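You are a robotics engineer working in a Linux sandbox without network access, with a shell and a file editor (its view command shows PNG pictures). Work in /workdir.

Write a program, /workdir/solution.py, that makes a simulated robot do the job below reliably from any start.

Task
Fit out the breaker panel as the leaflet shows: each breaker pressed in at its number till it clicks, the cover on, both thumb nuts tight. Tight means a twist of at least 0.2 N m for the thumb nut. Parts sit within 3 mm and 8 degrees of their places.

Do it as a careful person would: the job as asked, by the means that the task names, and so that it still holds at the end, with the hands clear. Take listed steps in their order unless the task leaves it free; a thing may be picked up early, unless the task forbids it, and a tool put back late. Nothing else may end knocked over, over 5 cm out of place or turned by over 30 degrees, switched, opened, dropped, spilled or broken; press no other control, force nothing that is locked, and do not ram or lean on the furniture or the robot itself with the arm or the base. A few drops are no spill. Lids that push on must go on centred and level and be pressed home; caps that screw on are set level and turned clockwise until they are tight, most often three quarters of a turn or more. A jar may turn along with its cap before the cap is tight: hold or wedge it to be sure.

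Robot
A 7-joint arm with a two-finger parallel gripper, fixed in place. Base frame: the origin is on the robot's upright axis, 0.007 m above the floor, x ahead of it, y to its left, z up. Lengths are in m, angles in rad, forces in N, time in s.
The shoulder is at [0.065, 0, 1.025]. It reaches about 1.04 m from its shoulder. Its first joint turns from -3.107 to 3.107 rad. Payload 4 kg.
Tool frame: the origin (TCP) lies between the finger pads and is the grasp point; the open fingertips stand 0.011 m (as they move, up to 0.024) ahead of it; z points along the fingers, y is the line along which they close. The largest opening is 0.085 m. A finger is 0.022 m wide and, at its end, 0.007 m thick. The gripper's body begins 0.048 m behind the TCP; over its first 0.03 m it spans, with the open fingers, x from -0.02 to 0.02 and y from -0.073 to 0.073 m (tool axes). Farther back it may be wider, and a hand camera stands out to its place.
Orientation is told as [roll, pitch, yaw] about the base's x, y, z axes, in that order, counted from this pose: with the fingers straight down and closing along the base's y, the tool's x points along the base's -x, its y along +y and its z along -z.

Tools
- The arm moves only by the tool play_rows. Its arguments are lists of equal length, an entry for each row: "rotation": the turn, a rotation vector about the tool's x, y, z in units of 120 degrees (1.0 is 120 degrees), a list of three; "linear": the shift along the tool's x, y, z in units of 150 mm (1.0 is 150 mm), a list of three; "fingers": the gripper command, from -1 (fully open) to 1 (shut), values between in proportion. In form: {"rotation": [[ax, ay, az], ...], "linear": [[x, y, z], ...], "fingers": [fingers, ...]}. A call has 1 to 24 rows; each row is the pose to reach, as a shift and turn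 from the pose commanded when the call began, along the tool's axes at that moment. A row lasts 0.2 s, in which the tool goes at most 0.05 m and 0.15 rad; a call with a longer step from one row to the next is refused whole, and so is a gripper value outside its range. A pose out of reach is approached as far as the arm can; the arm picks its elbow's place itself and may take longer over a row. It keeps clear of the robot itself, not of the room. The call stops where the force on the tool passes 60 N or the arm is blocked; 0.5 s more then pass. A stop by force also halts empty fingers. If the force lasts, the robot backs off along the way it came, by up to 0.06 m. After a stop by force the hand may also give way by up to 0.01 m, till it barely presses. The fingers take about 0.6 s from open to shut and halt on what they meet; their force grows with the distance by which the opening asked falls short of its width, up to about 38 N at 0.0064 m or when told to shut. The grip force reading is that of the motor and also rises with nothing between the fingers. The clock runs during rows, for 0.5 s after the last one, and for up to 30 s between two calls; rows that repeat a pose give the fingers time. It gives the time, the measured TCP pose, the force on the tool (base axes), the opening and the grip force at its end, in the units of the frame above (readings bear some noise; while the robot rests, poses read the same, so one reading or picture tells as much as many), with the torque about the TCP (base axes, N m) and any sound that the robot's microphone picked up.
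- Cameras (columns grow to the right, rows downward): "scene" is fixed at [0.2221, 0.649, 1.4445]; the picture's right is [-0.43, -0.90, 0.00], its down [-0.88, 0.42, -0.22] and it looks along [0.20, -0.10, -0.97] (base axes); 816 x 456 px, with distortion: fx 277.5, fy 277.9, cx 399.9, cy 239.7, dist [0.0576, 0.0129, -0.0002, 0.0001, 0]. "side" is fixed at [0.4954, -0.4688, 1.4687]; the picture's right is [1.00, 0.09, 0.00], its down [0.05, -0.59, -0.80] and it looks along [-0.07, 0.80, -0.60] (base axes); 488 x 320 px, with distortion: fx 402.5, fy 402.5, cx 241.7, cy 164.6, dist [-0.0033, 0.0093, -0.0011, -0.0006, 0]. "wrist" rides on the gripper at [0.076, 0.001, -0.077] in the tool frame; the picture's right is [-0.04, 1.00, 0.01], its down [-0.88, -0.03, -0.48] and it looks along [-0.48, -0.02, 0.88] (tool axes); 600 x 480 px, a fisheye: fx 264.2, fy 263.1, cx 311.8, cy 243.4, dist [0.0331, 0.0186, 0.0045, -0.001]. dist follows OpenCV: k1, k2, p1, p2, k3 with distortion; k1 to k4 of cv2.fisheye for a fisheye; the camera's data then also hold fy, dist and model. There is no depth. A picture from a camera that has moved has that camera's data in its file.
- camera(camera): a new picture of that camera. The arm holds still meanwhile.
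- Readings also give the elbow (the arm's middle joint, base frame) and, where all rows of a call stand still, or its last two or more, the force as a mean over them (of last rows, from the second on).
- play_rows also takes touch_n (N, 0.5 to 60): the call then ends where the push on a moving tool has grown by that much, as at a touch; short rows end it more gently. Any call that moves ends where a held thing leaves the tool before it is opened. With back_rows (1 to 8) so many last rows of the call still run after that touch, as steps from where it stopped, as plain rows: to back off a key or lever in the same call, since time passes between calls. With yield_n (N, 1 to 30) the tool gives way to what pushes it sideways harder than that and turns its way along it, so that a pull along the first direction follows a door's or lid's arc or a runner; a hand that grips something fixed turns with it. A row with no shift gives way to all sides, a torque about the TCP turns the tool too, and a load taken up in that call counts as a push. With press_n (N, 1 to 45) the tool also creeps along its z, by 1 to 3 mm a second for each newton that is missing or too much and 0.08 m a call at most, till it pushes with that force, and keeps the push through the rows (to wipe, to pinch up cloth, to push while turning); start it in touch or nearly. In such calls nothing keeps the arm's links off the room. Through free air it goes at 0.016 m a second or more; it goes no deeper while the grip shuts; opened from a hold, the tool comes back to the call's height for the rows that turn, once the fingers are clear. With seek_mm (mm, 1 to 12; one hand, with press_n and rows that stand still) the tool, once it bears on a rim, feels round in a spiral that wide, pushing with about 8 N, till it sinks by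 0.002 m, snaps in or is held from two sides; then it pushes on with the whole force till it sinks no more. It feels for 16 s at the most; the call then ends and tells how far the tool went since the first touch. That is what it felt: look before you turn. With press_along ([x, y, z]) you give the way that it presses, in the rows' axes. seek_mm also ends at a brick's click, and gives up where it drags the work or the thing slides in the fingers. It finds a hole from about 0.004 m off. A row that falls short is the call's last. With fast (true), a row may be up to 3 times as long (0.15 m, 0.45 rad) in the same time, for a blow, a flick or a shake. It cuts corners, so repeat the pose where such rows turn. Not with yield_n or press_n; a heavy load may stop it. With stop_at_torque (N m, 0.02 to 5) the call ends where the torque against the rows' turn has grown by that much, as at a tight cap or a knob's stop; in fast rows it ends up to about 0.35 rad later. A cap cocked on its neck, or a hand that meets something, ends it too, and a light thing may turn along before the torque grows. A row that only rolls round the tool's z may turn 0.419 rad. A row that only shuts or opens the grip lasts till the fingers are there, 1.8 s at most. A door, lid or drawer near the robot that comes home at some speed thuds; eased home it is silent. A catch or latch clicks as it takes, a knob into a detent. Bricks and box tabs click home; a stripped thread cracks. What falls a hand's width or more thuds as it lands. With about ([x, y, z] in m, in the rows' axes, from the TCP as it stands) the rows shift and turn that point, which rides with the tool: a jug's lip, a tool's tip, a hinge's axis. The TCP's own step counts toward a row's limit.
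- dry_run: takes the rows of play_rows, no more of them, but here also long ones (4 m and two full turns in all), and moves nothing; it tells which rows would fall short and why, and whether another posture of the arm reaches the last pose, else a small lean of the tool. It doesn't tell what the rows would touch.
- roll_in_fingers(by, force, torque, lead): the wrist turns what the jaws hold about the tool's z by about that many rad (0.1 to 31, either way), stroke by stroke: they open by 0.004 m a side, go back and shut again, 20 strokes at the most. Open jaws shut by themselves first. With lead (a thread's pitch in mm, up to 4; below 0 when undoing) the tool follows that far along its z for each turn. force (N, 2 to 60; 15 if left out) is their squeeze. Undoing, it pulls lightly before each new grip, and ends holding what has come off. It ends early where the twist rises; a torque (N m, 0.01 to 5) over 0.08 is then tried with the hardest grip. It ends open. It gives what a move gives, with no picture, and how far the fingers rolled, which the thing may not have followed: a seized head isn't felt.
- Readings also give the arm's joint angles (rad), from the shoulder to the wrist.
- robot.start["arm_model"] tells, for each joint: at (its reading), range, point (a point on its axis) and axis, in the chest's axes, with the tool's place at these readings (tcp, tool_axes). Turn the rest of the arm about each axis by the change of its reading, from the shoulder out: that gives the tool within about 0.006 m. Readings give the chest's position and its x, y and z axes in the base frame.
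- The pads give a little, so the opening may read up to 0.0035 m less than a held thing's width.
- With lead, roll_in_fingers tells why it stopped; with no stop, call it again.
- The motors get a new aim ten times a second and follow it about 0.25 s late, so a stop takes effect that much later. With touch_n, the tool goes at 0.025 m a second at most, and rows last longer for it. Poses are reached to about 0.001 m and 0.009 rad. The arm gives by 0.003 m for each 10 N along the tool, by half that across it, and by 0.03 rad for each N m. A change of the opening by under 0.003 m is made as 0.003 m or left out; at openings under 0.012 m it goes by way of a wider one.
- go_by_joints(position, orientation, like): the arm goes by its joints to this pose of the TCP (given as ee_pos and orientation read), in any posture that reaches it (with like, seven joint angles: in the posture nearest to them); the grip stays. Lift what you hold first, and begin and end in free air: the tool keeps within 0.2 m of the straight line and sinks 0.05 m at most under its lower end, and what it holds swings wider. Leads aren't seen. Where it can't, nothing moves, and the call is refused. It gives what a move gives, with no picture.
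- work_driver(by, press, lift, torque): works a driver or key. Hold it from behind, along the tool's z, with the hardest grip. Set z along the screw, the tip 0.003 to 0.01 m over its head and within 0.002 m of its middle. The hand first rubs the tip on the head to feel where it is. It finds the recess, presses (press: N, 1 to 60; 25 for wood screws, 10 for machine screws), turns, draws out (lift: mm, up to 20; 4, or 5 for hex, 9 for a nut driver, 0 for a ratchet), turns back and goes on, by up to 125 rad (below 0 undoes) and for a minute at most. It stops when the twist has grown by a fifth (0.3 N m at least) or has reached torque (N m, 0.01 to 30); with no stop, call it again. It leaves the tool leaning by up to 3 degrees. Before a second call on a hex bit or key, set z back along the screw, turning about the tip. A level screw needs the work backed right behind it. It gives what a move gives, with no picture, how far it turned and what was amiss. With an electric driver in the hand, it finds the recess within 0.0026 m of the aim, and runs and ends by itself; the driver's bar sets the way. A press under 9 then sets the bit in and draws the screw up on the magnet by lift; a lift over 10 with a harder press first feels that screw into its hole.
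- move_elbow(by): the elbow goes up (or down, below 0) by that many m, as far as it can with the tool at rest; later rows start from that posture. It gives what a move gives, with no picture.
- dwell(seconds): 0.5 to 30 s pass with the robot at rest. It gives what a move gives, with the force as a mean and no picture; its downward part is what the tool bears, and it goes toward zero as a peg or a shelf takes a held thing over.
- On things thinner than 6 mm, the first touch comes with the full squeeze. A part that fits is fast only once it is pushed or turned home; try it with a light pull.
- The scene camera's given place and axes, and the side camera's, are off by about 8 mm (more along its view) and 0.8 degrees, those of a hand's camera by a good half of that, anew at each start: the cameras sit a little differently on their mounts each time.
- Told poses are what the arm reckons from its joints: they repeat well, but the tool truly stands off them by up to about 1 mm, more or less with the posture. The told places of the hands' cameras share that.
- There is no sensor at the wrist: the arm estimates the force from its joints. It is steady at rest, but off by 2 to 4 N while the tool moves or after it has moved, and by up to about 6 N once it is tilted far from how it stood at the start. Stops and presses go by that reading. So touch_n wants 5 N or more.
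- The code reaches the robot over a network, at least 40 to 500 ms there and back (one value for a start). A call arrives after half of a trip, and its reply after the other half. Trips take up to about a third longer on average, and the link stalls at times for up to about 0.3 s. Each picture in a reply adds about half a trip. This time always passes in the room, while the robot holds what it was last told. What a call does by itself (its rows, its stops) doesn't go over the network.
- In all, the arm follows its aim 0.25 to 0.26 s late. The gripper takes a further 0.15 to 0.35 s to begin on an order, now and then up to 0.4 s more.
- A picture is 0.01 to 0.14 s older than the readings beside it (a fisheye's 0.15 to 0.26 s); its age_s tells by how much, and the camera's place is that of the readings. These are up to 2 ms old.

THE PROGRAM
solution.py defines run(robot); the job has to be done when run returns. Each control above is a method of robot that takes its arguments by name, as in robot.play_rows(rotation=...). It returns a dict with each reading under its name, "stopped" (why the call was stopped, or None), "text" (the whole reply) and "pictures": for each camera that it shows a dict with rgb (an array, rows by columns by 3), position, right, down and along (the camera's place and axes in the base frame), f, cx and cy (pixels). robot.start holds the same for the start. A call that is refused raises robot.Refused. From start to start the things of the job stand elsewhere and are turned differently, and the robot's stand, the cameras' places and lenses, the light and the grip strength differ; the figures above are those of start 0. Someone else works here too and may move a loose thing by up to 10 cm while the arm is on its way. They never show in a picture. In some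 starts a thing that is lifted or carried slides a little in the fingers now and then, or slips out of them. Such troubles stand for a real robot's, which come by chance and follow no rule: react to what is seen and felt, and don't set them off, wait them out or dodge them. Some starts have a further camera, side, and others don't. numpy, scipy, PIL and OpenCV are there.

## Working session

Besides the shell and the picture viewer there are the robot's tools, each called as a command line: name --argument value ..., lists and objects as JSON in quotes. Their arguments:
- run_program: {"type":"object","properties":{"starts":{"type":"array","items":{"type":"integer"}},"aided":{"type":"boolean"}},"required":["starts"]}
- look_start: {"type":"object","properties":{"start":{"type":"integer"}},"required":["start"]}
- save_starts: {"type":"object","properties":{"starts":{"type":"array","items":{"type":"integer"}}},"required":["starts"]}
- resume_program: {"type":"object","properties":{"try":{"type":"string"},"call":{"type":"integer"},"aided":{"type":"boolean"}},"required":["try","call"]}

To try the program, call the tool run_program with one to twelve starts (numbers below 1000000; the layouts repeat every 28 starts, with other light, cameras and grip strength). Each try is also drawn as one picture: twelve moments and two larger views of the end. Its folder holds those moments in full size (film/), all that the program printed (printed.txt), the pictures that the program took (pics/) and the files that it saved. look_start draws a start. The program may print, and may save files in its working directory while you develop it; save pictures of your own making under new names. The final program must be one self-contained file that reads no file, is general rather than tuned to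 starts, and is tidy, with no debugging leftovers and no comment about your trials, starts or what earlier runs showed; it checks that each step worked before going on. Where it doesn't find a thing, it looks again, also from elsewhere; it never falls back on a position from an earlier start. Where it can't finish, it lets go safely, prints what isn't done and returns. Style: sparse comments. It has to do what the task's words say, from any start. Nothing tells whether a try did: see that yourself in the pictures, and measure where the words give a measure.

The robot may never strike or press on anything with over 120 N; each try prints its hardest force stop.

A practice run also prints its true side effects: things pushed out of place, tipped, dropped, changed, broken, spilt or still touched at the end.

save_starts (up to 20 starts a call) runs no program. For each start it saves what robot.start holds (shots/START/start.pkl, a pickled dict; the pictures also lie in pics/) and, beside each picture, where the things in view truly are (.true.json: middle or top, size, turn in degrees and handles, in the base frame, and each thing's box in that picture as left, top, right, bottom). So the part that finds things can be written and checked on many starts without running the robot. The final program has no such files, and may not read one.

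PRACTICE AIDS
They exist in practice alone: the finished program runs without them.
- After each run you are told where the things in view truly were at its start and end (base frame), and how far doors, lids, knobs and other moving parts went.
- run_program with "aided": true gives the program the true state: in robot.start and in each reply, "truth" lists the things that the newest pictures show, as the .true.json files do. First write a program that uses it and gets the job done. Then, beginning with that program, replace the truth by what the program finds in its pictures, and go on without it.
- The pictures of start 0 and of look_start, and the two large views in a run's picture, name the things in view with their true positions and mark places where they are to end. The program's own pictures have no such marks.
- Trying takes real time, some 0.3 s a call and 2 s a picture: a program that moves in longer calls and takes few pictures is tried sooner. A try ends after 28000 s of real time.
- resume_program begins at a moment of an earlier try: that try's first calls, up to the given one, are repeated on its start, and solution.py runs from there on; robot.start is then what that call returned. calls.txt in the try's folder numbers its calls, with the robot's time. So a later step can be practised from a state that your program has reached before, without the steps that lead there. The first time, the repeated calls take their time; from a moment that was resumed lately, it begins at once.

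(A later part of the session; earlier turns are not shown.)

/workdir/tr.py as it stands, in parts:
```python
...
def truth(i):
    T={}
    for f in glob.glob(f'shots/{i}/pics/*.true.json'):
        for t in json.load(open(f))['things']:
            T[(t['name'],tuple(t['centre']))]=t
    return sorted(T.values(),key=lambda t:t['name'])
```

```bash
cd /workdir && cat src/vis0.py fit0.py dev.py tr.py mont.py; ls runs runs/*
```

```text
class Prism:
    """Convex outline (counter-clockwise, mm) drawn up from z0 to z1."""
    def __init__(s, outline, z0, z1, paint, edges=True):
        v=np.asarray(outline,float)*1e-3; z0*=1e-3; z1*=1e-3
        e=np.roll(v,-1,0)-v; n=np.c_[e[:,1],-e[:,0]]/np.linalg.norm(e,axis=1)[:,None]
        s.N=np.r_[np.c_[n,np.zeros(len(n))],[Z,-Z]]; s.d=np.r_[(n*v).sum(1),z1,-z0]
        s.paint=paint
        lo,hi=np.c_[v,np.full(len(v),z0)],np.c_[v,np.full(len(v),z1)]
        s.corners=np.r_[lo,hi]
        a,b=[hi],[np.roll(hi,-1,0)]
        if z1-z0>.003: a+=[lo,lo]; b+=[np.roll(lo,-1,0),hi]
        s.a,s.b=np.concatenate(a),np.concatenate(b)
        if not edges: s.a=s.b=np.zeros((0,3))
def box(x0,x1,y0,y1,z0,z1,paint,edges=True): return Prism([(x0,y0),(x1,y0),(x1,y1),(x0,y1)],z0,z1,paint,edges)
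def disc(x,y,r,z0,z1,paint,n=12):
    a=np.arange(n)*2*np.pi/n; r=r/np.cos(np.pi/n)
    return Prism(np.c_[x+r*np.cos(a),y+r*np.sin(a)],z0,z1,paint)
def cast(things,o,D):
    best=np.full(len(D),9.); paint=np.zeros(len(D),int)
    for parts,p,R,s in things:
        ol=(o-p)@R/s; Dl=D@R/s
        for q in parts:
            den=Dl@q.N.T; den[np.abs(den)<1e-12]=1e-12; t=(q.d-q.N@ol)/den
            t0=np.where(den<0,t,0).max(1); t1=np.where(den>0,t,9).min(1)
            m=(t0<t1)&(t0<best); best[m]=t0[m]; paint[m]=q.paint
    return best,paint
from dev import *
exec(open('src/vis0.py').read())
from scipy.optimize import least_squares
import copy
TABLE,DARK,WALL,RIM,WHITE,PLATE,UNK,RED,BLUE,GREEN,ORANGE,BRASS=range(12)
COL=np.array([[220,215,200],[50,50,52],[90,93,100],[150,155,165],[225,225,220],[160,172,182],[0,0,0],[215,75,55],[55,90,190],[55,145,85],[215,130,40],[130,95,45]],float)
def panel(g):
    X,Y,H,t=g['X'],g['Y'],g['H'],g['t']; P=[box(-X,X,-Y,Y,0,3,WALL)]
    for b in [(-X,X,-Y,-Y+t),(-X,X,Y-t,Y),(-X,-X+t,-Y,Y),(X-t,X,-Y,Y)]:
        P+=[box(*b,0,H-.05,WALL,False),box(*b,H-.05,H,RIM)]
    P+=[box(-g['bx'],g['bx'],g['by0'],g['by1'],g['bz']-2.9,g['bz'],DARK),box(-g['lx'],g['lx'],g['ly0'],g['ly1'],g['bz'],g['bz']+.1,WHITE),
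        box(-g['nx'],g['nx'],g['ny0'],g['ny1'],g['nz']-.1,g['nz'],WHITE),box(-g['nx'],g['nx'],g['ny0'],g['ny1'],3,g['nz']-.1,WALL,False)]
    for x in (-g['sx'],g['sx']): P+=[disc(x,g['sy'],g['pr'],3,H-.1,UNK),disc(x,g['sy'],g['pr'],H-.1,H,RIM),disc(x,g['sy'],2.5,H,H+12,UNK)]
    return P
def cover(g):
    X,Y=g['cX'],g['cY']; t=2
    P=[box(-X,X,-Y,g['wy0'],0,t,PLATE),box(-X,X,g['wy1'],Y,0,t,PLATE),box(-X,-g['wx'],g['wy0'],g['wy1'],0,t,PLATE),box(g['wx'],X,g['wy0'],g['wy1'],0,t,PLATE),
       box(-g['clx'],g['clx'],g['cly0'],g['cly1'],t,t+.1,WHITE)]
    for y in (g['hy0'],g['hy1']): P.append(box(-g['hx'],g['hx'],y-g['hw'],y+g['hw'],t,g['hz'],DARK))
    for x in (-g['ox'],g['ox']): P.append(disc(x,g['oy'],g['or'],t,t+.1,TABLE))
    return P
def breaker(g,n,col):
    w=g['w%d'%n]; L=g['L']
    return [box(-w,w,-L,L,0,g['h1'],DARK),box(-w+g['ci'],w-g['ci'],g['c0'],g['c1'],g['h1'],g['h2'],col),box(-w+g['ti'],w-g['ti'],g['t0'],g['t1'],g['h2'],g['h3'],DARK)]
def pads(g,op=85.1,k=''):
    z=g['pz'+k]; y=op/2+g['pdy'+k]
    return [box(-11,g['px'],y,y+g['pt'],z-37,z,DARK),box(-11,g['px'],-y-g['pt'],-y,z-37,z,DARK),box(-16,16,y+g['pt'],y+45,-80,z-8,UNK,False),box(-16,16,-y-45,-y-g['pt'],-80,z-8,UNK,False),box(-20,20,-80,80,-80,z-42,UNK,False)]
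G=dict(X=134,Y=84,H=56,t=3,bx=95,by0=-45,by1=70,bz=8,lx=89,ly0=52,ly1=68,nx=79,ny0=-69,ny1=-60,nz=17,sx=117,sy=20,pr=7,
 cX=137,cY=87,wy0=-22.5,wy1=22.5,wx=90,clx=89,cly0=-42,cly1=-26,hy0=-60,hy1=50,hx=24,hw=5,hz=20,ox=117,oy=20,
 w1=12.3,w2=25,L=37,h1=44,h2=62,h3=70,ci=0,c0=-21,c1=21,ti=6,t0=6,t1=14,px=11,pz=11,pt=7,pdy=0)
G['or']=4
def samples(parts,n=None):
    a=np.concatenate([q.a for q in parts]); b=np.concatenate([q.b for q in parts])
    if n is None: n=np.maximum(1,(np.linalg.norm(b-a,axis=1)/.004).astype(int))
    i=np.repeat(np.arange(len(a)),n); u=np.concatenate([(np.arange(k)+.5)/k for k in n])
    T=(b-a)/np.linalg.norm(b-a,axis=1)[:,None]
    return a[i]+(b-a)[i]*u[:,None],T[i],n
def match(c,thing,n,others,r):
    parts,p,R,s=thing; P,T,_=samples(parts,n); P=P*s@R.T+p; T=T@R.T
    uv=c.proj(P); t=c.proj(P+1e-4*T)-uv; t/=np.linalg.norm(t,axis=1)[:,None]+1e-12; nn=np.c_[-t[:,1],t[:,0]]
    d=np.linalg.norm(P-c.pos,axis=1); all_=[thing]+others
    ok=(cast(all_,c.pos,(P-c.pos)/d[:,None])[0]>d-4e-4)&(np.abs(uv-[300,240])<[294-r,234-r]).all(1)&(np.linalg.norm(uv-[300,240],axis=1)<300)
    A=cast(all_,c.pos,c.ray(uv-1.5*nn))[1]; B=cast(all_,c.pos,c.ray(uv+1.5*nn))[1]
    ok&=(A!=B)&(A!=UNK)&(B!=UNK); i=np.nonzero(ok)[0]
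    if not len(i): return i,uv[i],nn[i]
    uv,nn,t=uv[i],nn[i],t[i]; w=COL[B[i]]-COL[A[i]]; w/=np.linalg.norm(w,axis=1)[:,None]
    k=np.arange(-r-1,r+1.01,.5); im=c.rgb.astype(np.float32); prof=0
    for j in (-1.5,-.5,.5,1.5):
        m=(uv[:,None]+k[None,:,None]*nn[:,None]+j*t[:,None]).astype(np.float32)
        prof=prof+(cv2.remap(im,m[...,0],m[...,1],cv2.INTER_CUBIC)*w[:,None]).sum(2)/4
    gr=prof[:,4:]-prof[:,:-4]; k=k[2:-2]; j=np.argmax(gr*np.exp(-.5*(k/r)**2),1); j=np.clip(j,1,len(k)-2); ar=np.arange(len(j))
    j=np.clip(j+np.argmax([gr[ar,j-1],gr[ar,j],gr[ar,j+1]],0)-1,1,len(k)-2)
    g0,g1,g2=gr[ar,j-1],gr[ar,j],gr[ar,j+1]; good=(g1>14)&(g1>=g0)&(g1>=g2)
    off=k[j]+.25*(g0-g2)/np.minimum(g0-2*g1+g2,-1e-6)
    return i[good],(uv+off[:,None]*nn)[good],nn[good]
D='runs/005_start17/pics/';D4='runs/004_start17/pics/'
st=pickle.load(open('shots/17/start.pkl','rb')); c0=Cam(st['pictures']['wrist']); Rt=rpy2R(st['orientation']); camp=Rt.T@(c0.pos-st['ee_pos']); camR=Rt.T@c0.R
def lie(side): return rv([0,side*np.pi/2,0])
V=[(D+n,['P']) for n in ['002','005','007','010','012','016','018','030']]+[(D4+n,['P']) for n in ['002','004','007','009','011','014']]+[(D+n,['C']) for n in ['033','035','038','040','044','046']]
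V+=[(D+n,['b15','b20','b40']) for n in ['059','061','063','066','068','076','078']]+[(D4+n,['b15','b20']) for n in ['019','021','023','026']]
cams=[load(n+'_wrist') for n,_ in V]
x=dict(G); x.update(s=1.0156,z=744.3,Px=300.6,Py=401.5,Pa=-755.7,Cx=672,Cy=209,Ca=1606,b15x=15,b15y=520,b15a=-750,b20x=75,b20y=432,b20a=0,b40x=157,b40y=594,b40a=0,df=0,dfy=0,dcx=0,dcy=0,dk=0)
for k,v in zip(range(6),np.load('h17.npy')): x['e%d'%k]=v*1e3
for i in range(len(V)):
    for k in range(6): x['v%d_%d'%(i,k)]=0
SIDE={'b20':-1,'b40':-1}; x['b20a']=np.radians(84)*1e3; x['b40a']=np.radians(39)*1e3
def cam(x,i):
    c=copy.copy(cams[i]); R=c.R@camR.T; p=c.pos-R@camp
    v=np.array([x['v%d_%d'%(i,k)] for k in range(6)])*1e-3; h=np.array([x['e%d'%k] for k in range(6)])*1e-3
    p=p+v[:3]; R=rv(v[3:])@R; c.pos=p+R@(camp+camR@h[:3]); c.R=R@camR@rv(h[3:])
    c.f=c.f+x['df']+[0,x['dfy']]; c.c=c.c+[x['dcx'],x['dcy']]; c.d=c.d+[x['dk']*1e-3,0,0,0]; c.K=np.array([[c.f[0],0,c.c[0]],[0,c.f[1],c.c[1]],[0,0,1]])
    return c,p,R
def things(x):
    s=x['s']; T={}
    for k,parts in dict(P=panel(x),C=cover(x),b15=breaker(x,1,BLUE),b20=breaker(x,1,RED),b40=breaker(x,2,ORANGE)).items():
        p=np.array([x[k+'x'],x[k+'y'],x['z']])*1e-3; R=Rz(x[k+'a']*1e-3)
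        if k in SIDE: R=R@lie(SIDE[k]); p=p+Z*s*1e-3*x['w1' if k=='b20' else 'w2']-R[:,2]*.035*s
        T[k]=(parts,p,R,s)
    return T
def solve(x,free,r):
    T=things(x); pd=pads(x); N={k:samples(T[k][0])[2] for k in T}; N['pad']=samples(pd)[2]; M=[]
    for i,(n,ks) in enumerate(V):
        c,p,R=cam(x,i); g=(pd,p,R,1)
        M.append({k:match(c,T[k],N[k],[g]+[T[j] for j in T if j!=k],r) for k in ks})
        if n[-3:] in ('033','046','035','076','021'): M[-1]['pad']=match(c,g,N['pad'],list(T.values()),r+2)
    def pts(x):
        T=things(x); W={k:samples(T[k][0],N[k])[0]*T[k][3]@T[k][2].T+T[k][1] for k in T}; W['pad']=samples(pads(x),N['pad'])[0]; return W
    def resv(x,i,W):
        c,p,R=cam(x,i)
        return np.concatenate([((c.proj(W[k][j]@R.T+p if k=='pad' else W[k][j])-uv)*nn).sum(1) for k,(j,uv,nn) in M[i].items()])
    for it in range(2):
        W=pts(x); r0=[resv(x,i,W) for i in range(len(V))]; off=np.cumsum([0]+[len(a) for a in r0]); J=np.zeros((off[-1],len(free)))
        for a,k in enumerate(free):
            y=dict(x); e=1e-4 if k=='s' else .01; y[k]+=e
            isv=k[0]=='v'; W2=W if isv else pts(y)
            for i in ([int(k[1:].split('_')[0])] if isv else range(len(V))): J[off[i]:off[i+1],a]=(resv(y,i,W2)-r0[i])/e
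        rr=np.concatenate(r0); pr=np.array([(1/.6**2 if int(k[-1])<3 else 1/1.5**2) if k[0]=='v' else 0 for k in free]); xv=np.array([x[k] for k in free]); d=np.zeros(len(free))
        for _ in range(5):
            w=1/(1+((rr+J@d)/(r/6))**2); d=-np.linalg.solve(J.T@(J*w[:,None])+np.diag(pr+.05),J.T@(w*rr)+pr*xv)
        for k,v in zip(free,d): x[k]+=v
    print(r,len(rr),np.median(np.abs(rr+J@d))*1.48)
    return M
if __name__=='__main__':
    pose=[k for k in x if k not in G and k[0]!='d' and k!='s']
    for r in (8,5): solve(x,pose+['s'],r)
    x['s']=1.0156
    geo=[k for k in G]
    for r in (5,3,3): M=solve(x,pose+geo,r)
    show=lambda: print({k:round(float(v),2) for k,v in x.items() if k[0]!='v'},np.array([[x['v%d_%d'%(i,k)] for k in range(6)] for i in range(len(V))]).std(0))
    show()
    for r in (3,3): M=solve(x,pose+geo+['df','dfy','dcx','dcy','dk'],r)
    show(); print(np.round([[x['v%d_%d'%(i,k)] for k in range(6)] for i in range(len(V))],1))
    pickle.dump(x,open('x17.pkl','wb'))
    ims=[]
    for i in (2,5,15,28):
        im=cv2.resize(cams[i].rgb[:,:,::-1],None,fx=1.6,fy=1.6,interpolation=cv2.INTER_CUBIC)
        for k,(j,uv,nn) in M[i].items():
            for u in uv: cv2.circle(im,tuple(np.round((u+.5)*1.6-.5).astype(int).tolist()),1,(0,0,255),-1)
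        ims.append(im)
    mont(ims,2,'v/a.png')
import sys,json,glob,os
sys.path.insert(0,'/workdir/src')
from lib0 import *
from mont import mont
from tr import truth
np.set_printoptions(precision=4,suppress=True,linewidth=160)
def load(f):
    f=f.replace('.png','').replace('.json','')
    p=json.load(open(f+'.json')); p['rgb']=cv2.imread(f+'.png')[:,:,::-1].copy(); return Cam(p)
def ortho(c,o,ex,ey,w,h,res):
    u=(np.arange(int(w/res))-int(w/res)/2)*res; v=(np.arange(int(h/res))-int(h/res)/2)*res
    P=np.asarray(o)+u[None,:,None]*np.asarray(ex)-v[:,None,None]*np.asarray(ey)
    m=c.proj(P).astype(np.float32)
    return cv2.remap(c.rgb,m[...,0],m[...,1],cv2.INTER_CUBIC)[:,:,::-1].copy()
import json,glob
def truth(i):
    T={}
    for f in glob.glob(f'shots/{i}/pics/*.true.json'):
        for t in json.load(open(f))['things']:
            T[(t['name'],tuple(t['centre']))]=t
    return sorted(T.values(),key=lambda t:t['name'])
import sys,cv2,numpy as np
def mont(ims,cols,out,scale=1,labels=None):
    ims=[cv2.imread(i) if isinstance(i,str) else i for i in ims]
    if scale!=1: ims=[cv2.resize(i,None,fx=scale,fy=scale,interpolation=cv2.INTER_CUBIC if scale>1 else cv2.INTER_AREA) for i in ims]
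    h=max(i.shape[0] for i in ims);w=max(i.shape[1] for i in ims)
    rows=(len(ims)+cols-1)//cols
    M=np.zeros((rows*h,cols*w,3),np.uint8)
    for k,i in enumerate(ims):
        if i.ndim==2:i=cv2.cvtColor(i,cv2.COLOR_GRAY2BGR)
        i=i.copy()
        if labels: cv2.putText(i,str(labels[k]),(3,16),0,0.55,(0,255,255),2)
        M[k//cols*h:k//cols*h+i.shape[0],k%cols*w:k%cols*w+i.shape[1]]=i
    cv2.imwrite(out,M)
if __name__=='__main__':
    mont(sys.argv[4:],int(sys.argv[2]),sys.argv[1],float(sys.argv[3]))
runs:
003_start17
004_start17
005_start17
006_start17
007_start17

runs/003_start17:
pics

runs/004_start17:
calls.txt
film
film.png
pics
printed.txt
solution.py

runs/005_start17:
calls.txt
film
film.png
pics
printed.txt
solution.py

runs/006_start17:
calls.txt
film
film.png
pics
printed.txt
solution.py

runs/007_start17:
calls.txt
film
film.png
pics
printed.txt
solution.py
```

```bash
cd /workdir && python -c "
from dev import *
for i in range(28):
    print(i)
    for t in truth(i): print('   ',t['name'][:22].ljust(22),t['centre'],t.get('size'),t.get('turn'),{k:v for k,v in t.items() if k not in('name','centre','size','turn','box')})
" | head -150
```

```text
0
    fifteen amp breaker    [0.085, 0.687, 0.745] [0.024, 0.073, 0.069] None {'yaw': -67.0, 'tilt': 90, 'foot_top_z': [0.733, 0.757]}
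    forty amp breaker      [0.418, 0.618, 0.758] [0.05, 0.073, 0.069] None {'yaw': 171.0, 'tilt': 90, 'foot_top_z': [0.733, 0.782]}
    panel cover            [0.684, 0.219, 0.743] [0.272, 0.173, 0.02] None {'yaw': -40.0, 'tilt': 0, 'foot_top_z': [0.733, 0.753]}
    thirty amp breaker     [0.239, 0.753, 0.758] [0.05, 0.073, 0.069] None {'yaw': 91.0, 'tilt': 90, 'foot_top_z': [0.733, 0.782]}
    thumb nut              [0.437, 0.168, 0.741] [0.027, 0.027, 0.016] None {'yaw': -135.0, 'tilt': 0, 'foot_top_z': [0.733, 0.749]}
    thumb nut              [0.539, 0.078, 0.741] [0.027, 0.027, 0.016] None {'yaw': -164.0, 'tilt': 0, 'foot_top_z': [0.733, 0.749]}
    twenty amp breaker     [0.2, 0.439, 0.745] [0.024, 0.073, 0.069] None {'yaw': -106.0, 'tilt': 90, 'foot_top_z': [0.733, 0.757]}
    twenty amp breaker     [0.147, 0.585, 0.745] [0.024, 0.073, 0.069] None {'yaw': 103.0, 'tilt': 90, 'foot_top_z': [0.733, 0.757]}
1
    fifteen amp breaker    [0.428, 0.591, 0.753] [0.025, 0.075, 0.071] None {'yaw': 90.0, 'tilt': 90, 'foot_top_z': [0.741, 0.766]}
    forty amp breaker      [0.575, 0.57, 0.766] [0.051, 0.075, 0.071] None {'yaw': 10.0, 'tilt': 90, 'foot_top_z': [0.741, 0.792]}
    panel cover            [0.607, -0.196, 0.751] [0.278, 0.176, 0.02] None {'yaw': -99.0, 'tilt': 0, 'foot_top_z': [0.741, 0.761]}
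    thirty amp breaker     [0.675, 0.452, 0.766] [0.051, 0.075, 0.071] None {'yaw': 78.0, 'tilt': 90, 'foot_top_z': [0.741, 0.792]}
    thumb nut              [0.383, -0.049, 0.749] [0.027, 0.027, 0.016] None {'yaw': -90.0, 'tilt': 0, 'foot_top_z': [0.741, 0.757]}
    thumb nut              [0.429, -0.146, 0.749] [0.027, 0.027, 0.016] None {'yaw': 42.0, 'tilt': 0, 'foot_top_z': [0.741, 0.757]}
    twenty amp breaker     [0.398, 0.426, 0.753] [0.025, 0.075, 0.071] None {'yaw': -160.0, 'tilt': 90, 'foot_top_z': [0.741, 0.766]}
    twenty amp breaker     [0.529, 0.431, 0.753] [0.025, 0.075, 0.071] None {'yaw': 180.0, 'tilt': 90, 'foot_top_z': [0.741, 0.766]}
2
    fifteen amp breaker    [0.073, 0.723, 0.747] [0.023, 0.07, 0.066] None {'yaw': -22.0, 'tilt': 90, 'foot_top_z': [0.736, 0.759]}
    forty amp breaker      [0.142, 0.805, 0.76] [0.047, 0.07, 0.066] None {'yaw': -41.0, 'tilt': 90, 'foot_top_z': [0.736, 0.783]}
    panel cover            [0.582, 0.173, 0.745] [0.26, 0.165, 0.019] None {'yaw': 124.0, 'tilt': 0, 'foot_top_z': [0.736, 0.755]}
    thirty amp breaker     [0.2, 0.66, 0.76] [0.047, 0.07, 0.066] None {'yaw': -170.0, 'tilt': 90, 'foot_top_z': [0.736, 0.783]}
    thumb nut              [0.33, 0.229, 0.743] [0.026, 0.026, 0.015] None {'yaw': -96.0, 'tilt': 0, 'foot_top_z': [0.736, 0.751]}
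    thumb nut              [0.406, 0.09, 0.743] [0.026, 0.026, 0.015] None {'yaw': 176.0, 'tilt': 0, 'foot_top_z': [0.736, 0.751]}
    twenty amp breaker     [0.104, 0.497, 0.747] [0.023, 0.07, 0.066] None {'yaw': 142.0, 'tilt': 90, 'foot_top_z': [0.736, 0.759]}
    twenty amp breaker     [0.04, 0.567, 0.747] [0.023, 0.07, 0.066] None {'yaw': 54.0, 'tilt': 90, 'foot_top_z': [0.736, 0.759]}
3
    fifteen amp breaker    [0.34, 0.615, 0.745] [0.026, 0.077, 0.073] None {'yaw': -174.0, 'tilt': 90, 'foot_top_z': [0.732, 0.758]}
    forty amp breaker      [0.475, 0.585, 0.758] [0.052, 0.077, 0.073] None {'yaw': 61.0, 'tilt': 90, 'foot_top_z': [0.732, 0.784]}
    leaflet                [0.868, 0.262, 0.865] [0.421, 0.193, 0.266] None {'yaw': -87.0, 'tilt': 0, 'foot_top_z': [0.732, 0.998]}
    panel cover            [0.589, -0.18, 0.742] [0.286, 0.181, 0.021] None {'yaw': -48.0, 'tilt': 0, 'foot_top_z': [0.732, 0.753]}
    thirty amp breaker     [0.662, 0.441, 0.758] [0.052, 0.077, 0.073] None {'yaw': -70.0, 'tilt': 90, 'foot_top_z': [0.732, 0.784]}
    thumb nut              [0.495, -0.005, 0.74] [0.028, 0.028, 0.017] None {'yaw': 7.0, 'tilt': 0, 'foot_top_z': [0.732, 0.749]}
    thumb nut              [0.406, -0.207, 0.74] [0.028, 0.028, 0.017] None {'yaw': -31.0, 'tilt': 0, 'foot_top_z': [0.732, 0.749]}
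    twenty amp breaker     [0.355, 0.494, 0.745] [0.026, 0.077, 0.073] None {'yaw': -53.0, 'tilt': 90, 'foot_top_z': [0.732, 0.758]}
    twenty amp breaker     [0.504, 0.426, 0.745] [0.026, 0.077, 0.073] None {'yaw': 67.0, 'tilt': 90, 'foot_top_z': [0.732, 0.758]}
4
    fifteen amp breaker    [-0.038, 0.57, 0.747] [0.024, 0.071, 0.067] None {'yaw': -77.0, 'tilt': 90, 'foot_top_z': [0.735, 0.759]}
    forty amp breaker      [0.074, 0.805, 0.759] [0.048, 0.071, 0.067] None {'yaw': 125.0, 'tilt': 90, 'foot_top_z': [0.735, 0.783]}
    panel cover            [0.629, 0.398, 0.745] [0.264, 0.167, 0.019] None {'yaw': -135.0, 'tilt': 0, 'foot_top_z': [0.735, 0.755]}
    thirty amp breaker     [0.177, 0.726, 0.759] [0.048, 0.071, 0.067] None {'yaw': 112.0, 'tilt': 90, 'foot_top_z': [0.735, 0.783]}
    thumb nut              [0.398, 0.272, 0.743] [0.026, 0.026, 0.015] None {'yaw': 25.0, 'tilt': 0, 'foot_top_z': [0.735, 0.751]}
    thumb nut              [0.382, 0.141, 0.743] [0.026, 0.026, 0.015] None {'yaw': 176.0, 'tilt': 0, 'foot_top_z': [0.735, 0.751]}
    twenty amp breaker     [0.069, 0.538, 0.769] [0.024, 0.071, 0.067] None {'yaw': -32.0, 'tilt': 0, 'foot_top_z': [0.735, 0.803]}
    twenty amp breaker     [-0.126, 0.619, 0.747] [0.024, 0.071, 0.067] None {'yaw': 52.0, 'tilt': 90, 'foot_top_z': [0.735, 0.759]}
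5
    fifteen amp breaker    [0.057, 0.63, 0.779] [0.026, 0.077, 0.073] None {'yaw': -66.0, 'tilt': 0, 'foot_top_z': [0.742, 0.816]}
    forty amp breaker      [0.161, 0.881, 0.768] [0.052, 0.077, 0.073] None {'yaw': -33.0, 'tilt': 90, 'foot_top_z': [0.742, 0.795]}
    panel cover            [0.668, 0.25, 0.753] [0.287, 0.182, 0.021] None {'yaw': 118.0, 'tilt': 0, 'foot_top_z': [0.742, 0.763]}
    thirty amp breaker     [0.141, 0.698, 0.768] [0.052, 0.077, 0.073] None {'yaw': 116.0, 'tilt': 90, 'foot_top_z': [0.742, 0.795]}
    thumb nut              [0.417, 0.26, 0.751] [0.028, 0.028, 0.017] None {'yaw': 154.0, 'tilt': 0, 'foot_top_z': [0.742, 0.759]}
    thumb nut              [0.494, 0.164, 0.751] [0.028, 0.028, 0.017] None {'yaw': -77.0, 'tilt': 0, 'foot_top_z': [0.742, 0.759]}
    twenty amp breaker     [0.093, 0.488, 0.755] [0.026, 0.077, 0.073] None {'yaw': 127.0, 'tilt': 90, 'foot_top_z': [0.742, 0.768]}
    twenty amp breaker     [-0.015, 0.699, 0.755] [0.026, 0.077, 0.073] None {'yaw': -41.0, 'tilt': 90, 'foot_top_z': [0.742, 0.768]}
6
    fifteen amp breaker    [0.197, 0.537, 0.761] [0.026, 0.078, 0.074] None {'yaw': 78.0, 'tilt': 90, 'foot_top_z': [0.748, 0.774]}
    forty amp breaker      [0.233, 0.741, 0.775] [0.053, 0.078, 0.074] None {'yaw': 57.0, 'tilt': 90, 'foot_top_z': [0.748, 0.801]}
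    panel cover            [0.763, 0.119, 0.759] [0.288, 0.183, 0.021] None {'yaw': 156.0, 'tilt': 0, 'foot_top_z': [0.748, 0.769]}
    thirty amp breaker     [0.297, 0.554, 0.775] [0.053, 0.078, 0.074] None {'yaw': -41.0, 'tilt': 90, 'foot_top_z': [0.748, 0.801]}
    thumb nut              [0.382, 0.169, 0.757] [0.028, 0.028, 0.017] None {'yaw': -121.0, 'tilt': 0, 'foot_top_z': [0.748, 0.765]}
    thumb nut              [0.491, 0.126, 0.757] [0.028, 0.028, 0.017] None {'yaw': -131.0, 'tilt': 0, 'foot_top_z': [0.748, 0.765]}
    twenty amp breaker     [0.223, 0.436, 0.761] [0.026, 0.078, 0.074] None {'yaw': -57.0, 'tilt': 90, 'foot_top_z': [0.748, 0.774]}
    twenty amp breaker     [0.168, 0.652, 0.785] [0.026, 0.078, 0.074] None {'yaw': -59.0, 'tilt': 0, 'foot_top_z': [0.748, 0.822]}
7
    fifteen amp breaker    [0.343, 0.167, 0.747] [0.024, 0.074, 0.07] None {'yaw': -175.0, 'tilt': 90, 'foot_top_z': [0.735, 0.759]}
    forty amp breaker      [0.518, 0.307, 0.76] [0.05, 0.074, 0.07] None {'yaw': 82.0, 'tilt': 90, 'foot_top_z': [0.735, 0.784]}
    panel cover            [0.565, -0.266, 0.745] [0.272, 0.173, 0.02] None {'yaw': -98.0, 'tilt': 0, 'foot_top_z': [0.735, 0.755]}
    thirty amp breaker     [0.566, 0.446, 0.76] [0.05, 0.074, 0.07] None {'yaw': 105.0, 'tilt': 90, 'foot_top_z': [0.735, 0.784]}
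    thumb nut              [0.338, -0.229, 0.743] [0.027, 0.027, 0.016] None {'yaw': -36.0, 'tilt': 0, 'foot_top_z': [0.735, 0.751]}
    thumb nut              [0.439, -0.31, 0.743] [0.027, 0.027, 0.016] None {'yaw': 123.0, 'tilt': 0, 'foot_top_z': [0.735, 0.751]}
    twenty amp breaker     [0.349, 0.304, 0.747] [0.024, 0.074, 0.07] None {'yaw': -92.0, 'tilt': 90, 'foot_top_z': [0.735, 0.759]}
    twenty amp breaker     [0.413, 0.432, 0.747] [0.024, 0.074, 0.07] None {'yaw': -53.0, 'tilt': 90, 'foot_top_z': [0.735, 0.759]}
8
    fifteen amp breaker    [0.53, 0.298, 0.75] [0.024, 0.072, 0.068] None {'yaw': 126.0, 'tilt': 90, 'foot_top_z': [0.738, 0.761]}
    forty amp breaker      [0.662, 0.39, 0.762] [0.048, 0.072, 0.068] None {'yaw': 8.0, 'tilt': 90, 'foot_top_z': [0.738, 0.786]}
    panel cover            [0.61, -0.318, 0.747] [0.266, 0.169, 0.019] None {'yaw': -74.0, 'tilt': 0, 'foot_top_z': [0.738, 0.757]}
    thirty amp breaker     [0.662, 0.227, 0.762] [0.048, 0.072, 0.068] None {'yaw': -47.0, 'tilt': 90, 'foot_top_z': [0.738, 0.786]}
    thumb nut              [0.347, -0.182, 0.745] [0.026, 0.026, 0.016] None {'yaw': -161.0, 'tilt': 0, 'foot_top_z': [0.738, 0.753]}
    thumb nut              [0.428, -0.341, 0.745] [0.026, 0.026, 0.016] None {'yaw': -26.0, 'tilt': 0, 'foot_top_z': [0.738, 0.753]}
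    twenty amp breaker     [0.398, 0.25, 0.75] [0.024, 0.072, 0.068] None {'yaw': -78.0, 'tilt': 90, 'foot_top_z': [0.738, 0.761]}
    twenty amp breaker     [0.435, 0.492, 0.75] [0.024, 0.072, 0.068] None {'yaw': 5.0, 'tilt': 90, 'foot_top_z': [0.738, 0.761]}
9
    fifteen amp breaker    [0.301, 0.427, 0.748] [0.025, 0.076, 0.072] None {'yaw': 39.0, 'tilt': 90, 'foot_top_z': [0.735, 0.761]}
    forty amp breaker      [0.505, 0.366, 0.761] [0.052, 0.076, 0.072] None {'yaw': -7.0, 'tilt': 90, 'foot_top_z': [0.735, 0.787]}
    panel cover            [0.667, -0.222, 0.746] [0.282, 0.179, 0.021] None {'yaw': 2.0, 'tilt': 0, 'foot_top_z': [0.735, 0.756]}
    thirty amp breaker     [0.546, 0.478, 0.761] [0.052, 0.076, 0.072] None {'yaw': -63.0, 'tilt': 90, 'foot_top_z': [0.735, 0.787]}
    thumb nut              [0.384, -0.133, 0.744] [0.028, 0.028, 0.016] None {'yaw': -24.0, 'tilt': 0, 'foot_top_z': [0.735, 0.752]}
    thumb nut              [0.399, -0.202, 0.744] [0.028, 0.028, 0.016] None {'yaw': -47.0, 'tilt': 0, 'foot_top_z': [0.735, 0.752]}
    twenty amp breaker     [0.369, 0.349, 0.748] [0.025, 0.076, 0.072] None {'yaw': -71.0, 'tilt': 90, 'foot_top_z': [0.735, 0.761]}
    twenty amp breaker     [0.433, 0.501, 0.748] [0.025, 0.076, 0.072] None {'yaw': -4.0, 'tilt': 90, 'foot_top_z': [0.735, 0.761]}
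10
    fifteen amp breaker    [0.166, 0.613, 0.756] [0.024, 0.072, 0.068] None {'yaw': -87.0, 'tilt': 90, 'foot_top_z': [0.744, 0.768]}
    forty amp breaker      [0.169, 0.777, 0.768] [0.049, 0.072, 0.068] None {'yaw': 92.0, 'tilt': 90, 'foot_top_z': [0.744, 0.793]}
    panel cover            [0.703, 0.166, 0.754] [0.268, 0.17, 0.02] None {'yaw': -67.0, 'tilt': 0, 'foot_top_z': [0.744, 0.763]}
    thirty amp breaker     [0.404, 0.686, 0.768] [0.049, 0.072, 0.068] None {'yaw': -1.0, 'tilt': 90, 'foot_top_z': [0.744, 0.793]}
    thumb nut              [0.559, 0.077, 0.752] [0.026, 0.026, 0.016] None {'yaw': 41.0, 'tilt': 0, 'foot_top_z': [0.744, 0.759]}
    thumb nut              [0.521, 0.126, 0.752] [0.026, 0.026, 0.016] None {'yaw': -58.0, 'tilt': 0, 'foot_top_z': [0.744, 0.759]}
    twenty amp breaker     [0.196, 0.54, 0.756] [0.024, 0.072, 0.068] None {'yaw': 147.0, 'tilt': 90, 'foot_top_z': [0.744, 0.768]}
    twenty amp breaker     [0.081, 0.721, 0.756] [0.024, 0.072, 0.068] None {'yaw': 169.0, 'tilt': 90, 'foot_top_z': [0.744, 0.768]}
11
    fifteen amp breaker    [0.39, 0.493, 0.757] [0.025, 0.076, 0.072] None {'yaw': 98.0, 'tilt': 90, 'foot_top_z': [0.744, 0.77]}
    forty amp breaker      [0.575, 0.555, 0.77] [0.052, 0.076, 0.072] None {'yaw': -146.0, 'tilt': 90, 'foot_top_z': [0.744, 0.796]}
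    panel cover            [0.646, -0.104, 0.755] [0.283, 0.18, 0.021] None {'yaw': -93.0, 'tilt': 0, 'foot_top_z': [0.744, 0.765]}
    thirty amp breaker     [0.537, 0.421, 0.77] [0.052, 0.076, 0.072] None {'yaw': 125.0, 'tilt': 90, 'foot_top_z': [0.744, 0.796]}
    thumb nut              [0.437, -0.023, 0.753] [0.028, 0.028, 0.017] None {'yaw': -58.0, 'tilt': 0, 'foot_top_z': [0.744, 0.761]}
    thumb nut              [0.43, -0.12, 0.753] [0.028, 0.028, 0.017] None {'yaw': 99.0, 'tilt': 0, 'foot_top_z': [0.744, 0.761]}
    twenty amp breaker     [0.349, 0.407, 0.757] [0.025, 0.076, 0.072] None {'yaw': -73.0, 'tilt': 90, 'foot_top_z': [0.744, 0.77]}
    twenty amp breaker     [0.472, 0.709, 0.757] [0.025, 0.076, 0.072] None {'yaw': -77.0, 'tilt': 90, 'foot_top_z': [0.744, 0.77]}
12
    fifteen amp breaker    [0.183, 0.685, 0.76] [0.024, 0.071, 0.068] None {'yaw': 99.0, 'tilt': 90, 'foot_top_z': [0.748, 0.772]}
    forty amp breaker      [0.268, 0.825, 0.772] [0.048, 0.071, 0.068] None {'yaw': -70.0, 'tilt': 90, 'foot_top_z': [0.748, 0.796]}
    panel cover            [0.618, 0.288, 0.758] [0.265, 0.168, 0.019] None {'yaw': 101.0, 'tilt': 0, 'foot_top_z': [0.748, 0.767]}
    thirty amp breaker     [0.19, 0.872, 0.772] [0.048, 0.071, 0.068] None {'yaw': -121.0, 'tilt': 90, 'foot_top_z': [0.748, 0.796]}
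    thumb nut              [0.331, 0.295, 0.756] [0.026, 0.026, 0.015] None {'yaw': -17.0, 'tilt': 0, 'foot_top_z': [0.748, 0.763]}
    thumb nut              [0.478, 0.104, 0.756] [0.026, 0.026, 0.015] None {'yaw': -105.0, 'tilt': 0, 'foot_top_z': [0.748, 0.763]}
    twenty amp breaker     [0.064, 0.574, 0.76] [0.024, 0.071, 0.068] None {'yaw': -111.0, 'tilt': 90, 'foot_top_z': [0.748, 0.772]}
    twenty amp breaker     [-0.014, 0.707, 0.76] [0.024, 0.071, 0.068] None {'yaw': -56.0, 'tilt': 90, 'foot_top_z': [0.748, 0.772]}
13
    fifteen amp breaker    [0.357, 0.405, 0.746] [0.024, 0.071, 0.067] None {'yaw': 126.0, 'tilt': 90, 'foot_top_z': [0.734, 0.758]}
    forty amp breaker      [0.448, 0.416, 0.758] [0.048, 0.071, 0.067] None {'yaw': -173.0, 'tilt': 90, 'foot_top_z': [0.734, 0.782]}
    leaflet                [0.783, 0.207, 0.872] [0.438, 0.201, 0.276] None {'yaw': -90.0, 'tilt': 0, 'foot_top_z': [0.734, 1.011]}
    panel cover            [0.655, -0.251, 0.744] [0.264, 0.168, 0.019] None {'yaw': -36.0, 'tilt': 0, 'foot_top_z': [0.734, 0.753]}
    thirty amp breaker     [0.534, 0.278, 0.758] [0.048, 0.071, 0.067] None {'yaw': -19.0, 'tilt': 90, 'foot_top_z': [0.734, 0.782]}
    thumb nut              [0.396, -0.281, 0.742] [0.026, 0.026, 0.015] None {'yaw': -173.0, 'tilt': 0, 'foot_top_z': [0.734, 0.75]}
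    thumb nut              [0.385, -0.228, 0.742] [0.026, 0.026, 0.015] None {'yaw': -51.0, 'tilt': 0, 'foot_top_z': [0.734, 0.75]}
    twenty amp breaker     [0.361, 0.263, 0.746] [0.024, 0.071, 0.067] None {'yaw': 58.0, 'tilt': 90, 'foot_top_z': [0.734, 0.758]}
    twenty amp breaker     [0.399, 0.541, 0.746] [0.024, 0.071, 0.067] None {'yaw': 106.0, 'tilt': 90, 'foot_top_z': [0.734, 0.758]}
14
    fifteen amp breaker    [0.28, 0.436, 0.743] [0.024, 0.073, 0.069] None {'yaw': 26.0, 'tilt': 90, 'foot_top_z': [0.73, 0.755]}
    forty amp breaker      [0.644, 0.334, 0.755] [0.049, 0.073, 0.069] None {'yaw': 17.0, 'tilt': 90, 'foot_top_z': [0.73, 0.78]}
    panel cover            [0.689, -0.343, 0.74] [0.27, 0.171, 0.02] None {'yaw': 158.0, 'tilt': 0, 'foot_top_z': [0.73, 0.75]}
    thirty amp breaker     [0.605, 0.439, 0.755] [0.049, 0.073, 0.069] None {'yaw': -96.0, 'tilt': 90, 'foot_top_z': [0.73, 0.78]}
    thumb nut              [0.344, -0.128, 0.738] [0.027, 0.027, 0.016] None {'yaw': 92.0, 'tilt': 0, 'foot_top_z': [0.73, 0.746]}
    thumb nut              [0.38, -0.231, 0.738] [0.027, 0.027, 0.016] None {'yaw': -164.0, 'tilt': 0, 'foot_top_z': [0.73, 0.746]}
    twenty amp breaker     [0.527, 0.284, 0.743] [0.024, 0.073, 0.069] None {'yaw': -94.0, 'tilt': 90, 'foot_top_z': [0.73, 0.755]}
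    twenty amp breaker     [0.505, 0.408, 0.743] [0.024, 0.073, 0.069] None {'yaw': -63.0, 'tilt': 90, 'foot_top_z': [0.73, 0.755]}
15
    fifteen amp breaker    [0.094, 0.463, 0.748] [0.023, 0.07, 0.066] None {'yaw': 150.0, 'tilt': 90, 'foot_top_z': [0.736, 0.759]}
    forty amp breaker      [0.216, 0.606, 0.76] [0.047, 0.07, 0.066] None {'yaw': -80.0, 'tilt': 90, 'foot_top_z': [0.736, 0.783]}
    panel cover            [0.744, 0.267, 0.746] [0.258, 0.164, 0.019] None {'yaw': -100.0, 'tilt': 0, 'foot_top_z': [0.736, 0.755]}
    thirty amp breaker     [0.094, 0.716, 0.76] [0.047, 0.07, 0.066] None {'yaw': 47.0, 'tilt': 90, 'foot_top_z': [0.736, 0.783]}
    thumb nut              [0.331, 0.26, 0.744] [0.025, 0.025, 0.015] None {'yaw': 98.0, 'tilt': 0, 'foot_top_z': [0.736, 0.751]}
    thumb nut              [0.51, 0.078, 0.744] [0.025, 0.025, 0.015] None {'yaw': -74.0, 'tilt': 0, 'foot_top_z': [0.736, 0.751]}
    twenty amp breaker     [0.155, 0.362, 0.748] [0.023, 0.07, 0.066] None {'yaw': 18.0, 'tilt': 90, 'foot_top_z': [0.736, 0.759]}
    twenty amp breaker     [0.0, 0.55, 0.748] [0.023, 0.07, 0.066] None {'yaw': 18.0, 'tilt': 90, 'foot_top_z': [0.736, 0.759]}
16
    fifteen amp breaker    [0.459, 0.427, 0.774] [0.023, 0.07, 0.066] None {'yaw': -100.0, 'tilt': 0, 'foot_top_z': [0.741, 0.807]}
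    forty amp breaker      [0.577, 0.327, 0.765] [0.047, 0.07, 0.066] None {'yaw': -11.0, 'tilt': 90, 'foot_top_z': [0.741, 0.788]}
    panel cover            [0.545, -0.322, 0.751] [0.259, 0.164, 0.019] None {'yaw': 15.0, 'tilt': 0, 'foot_top_z': [0.741, 0.76]}Exception ignored on flushing sys.stdout:
BrokenPipeError: [Errno 32] Broken pipe
```

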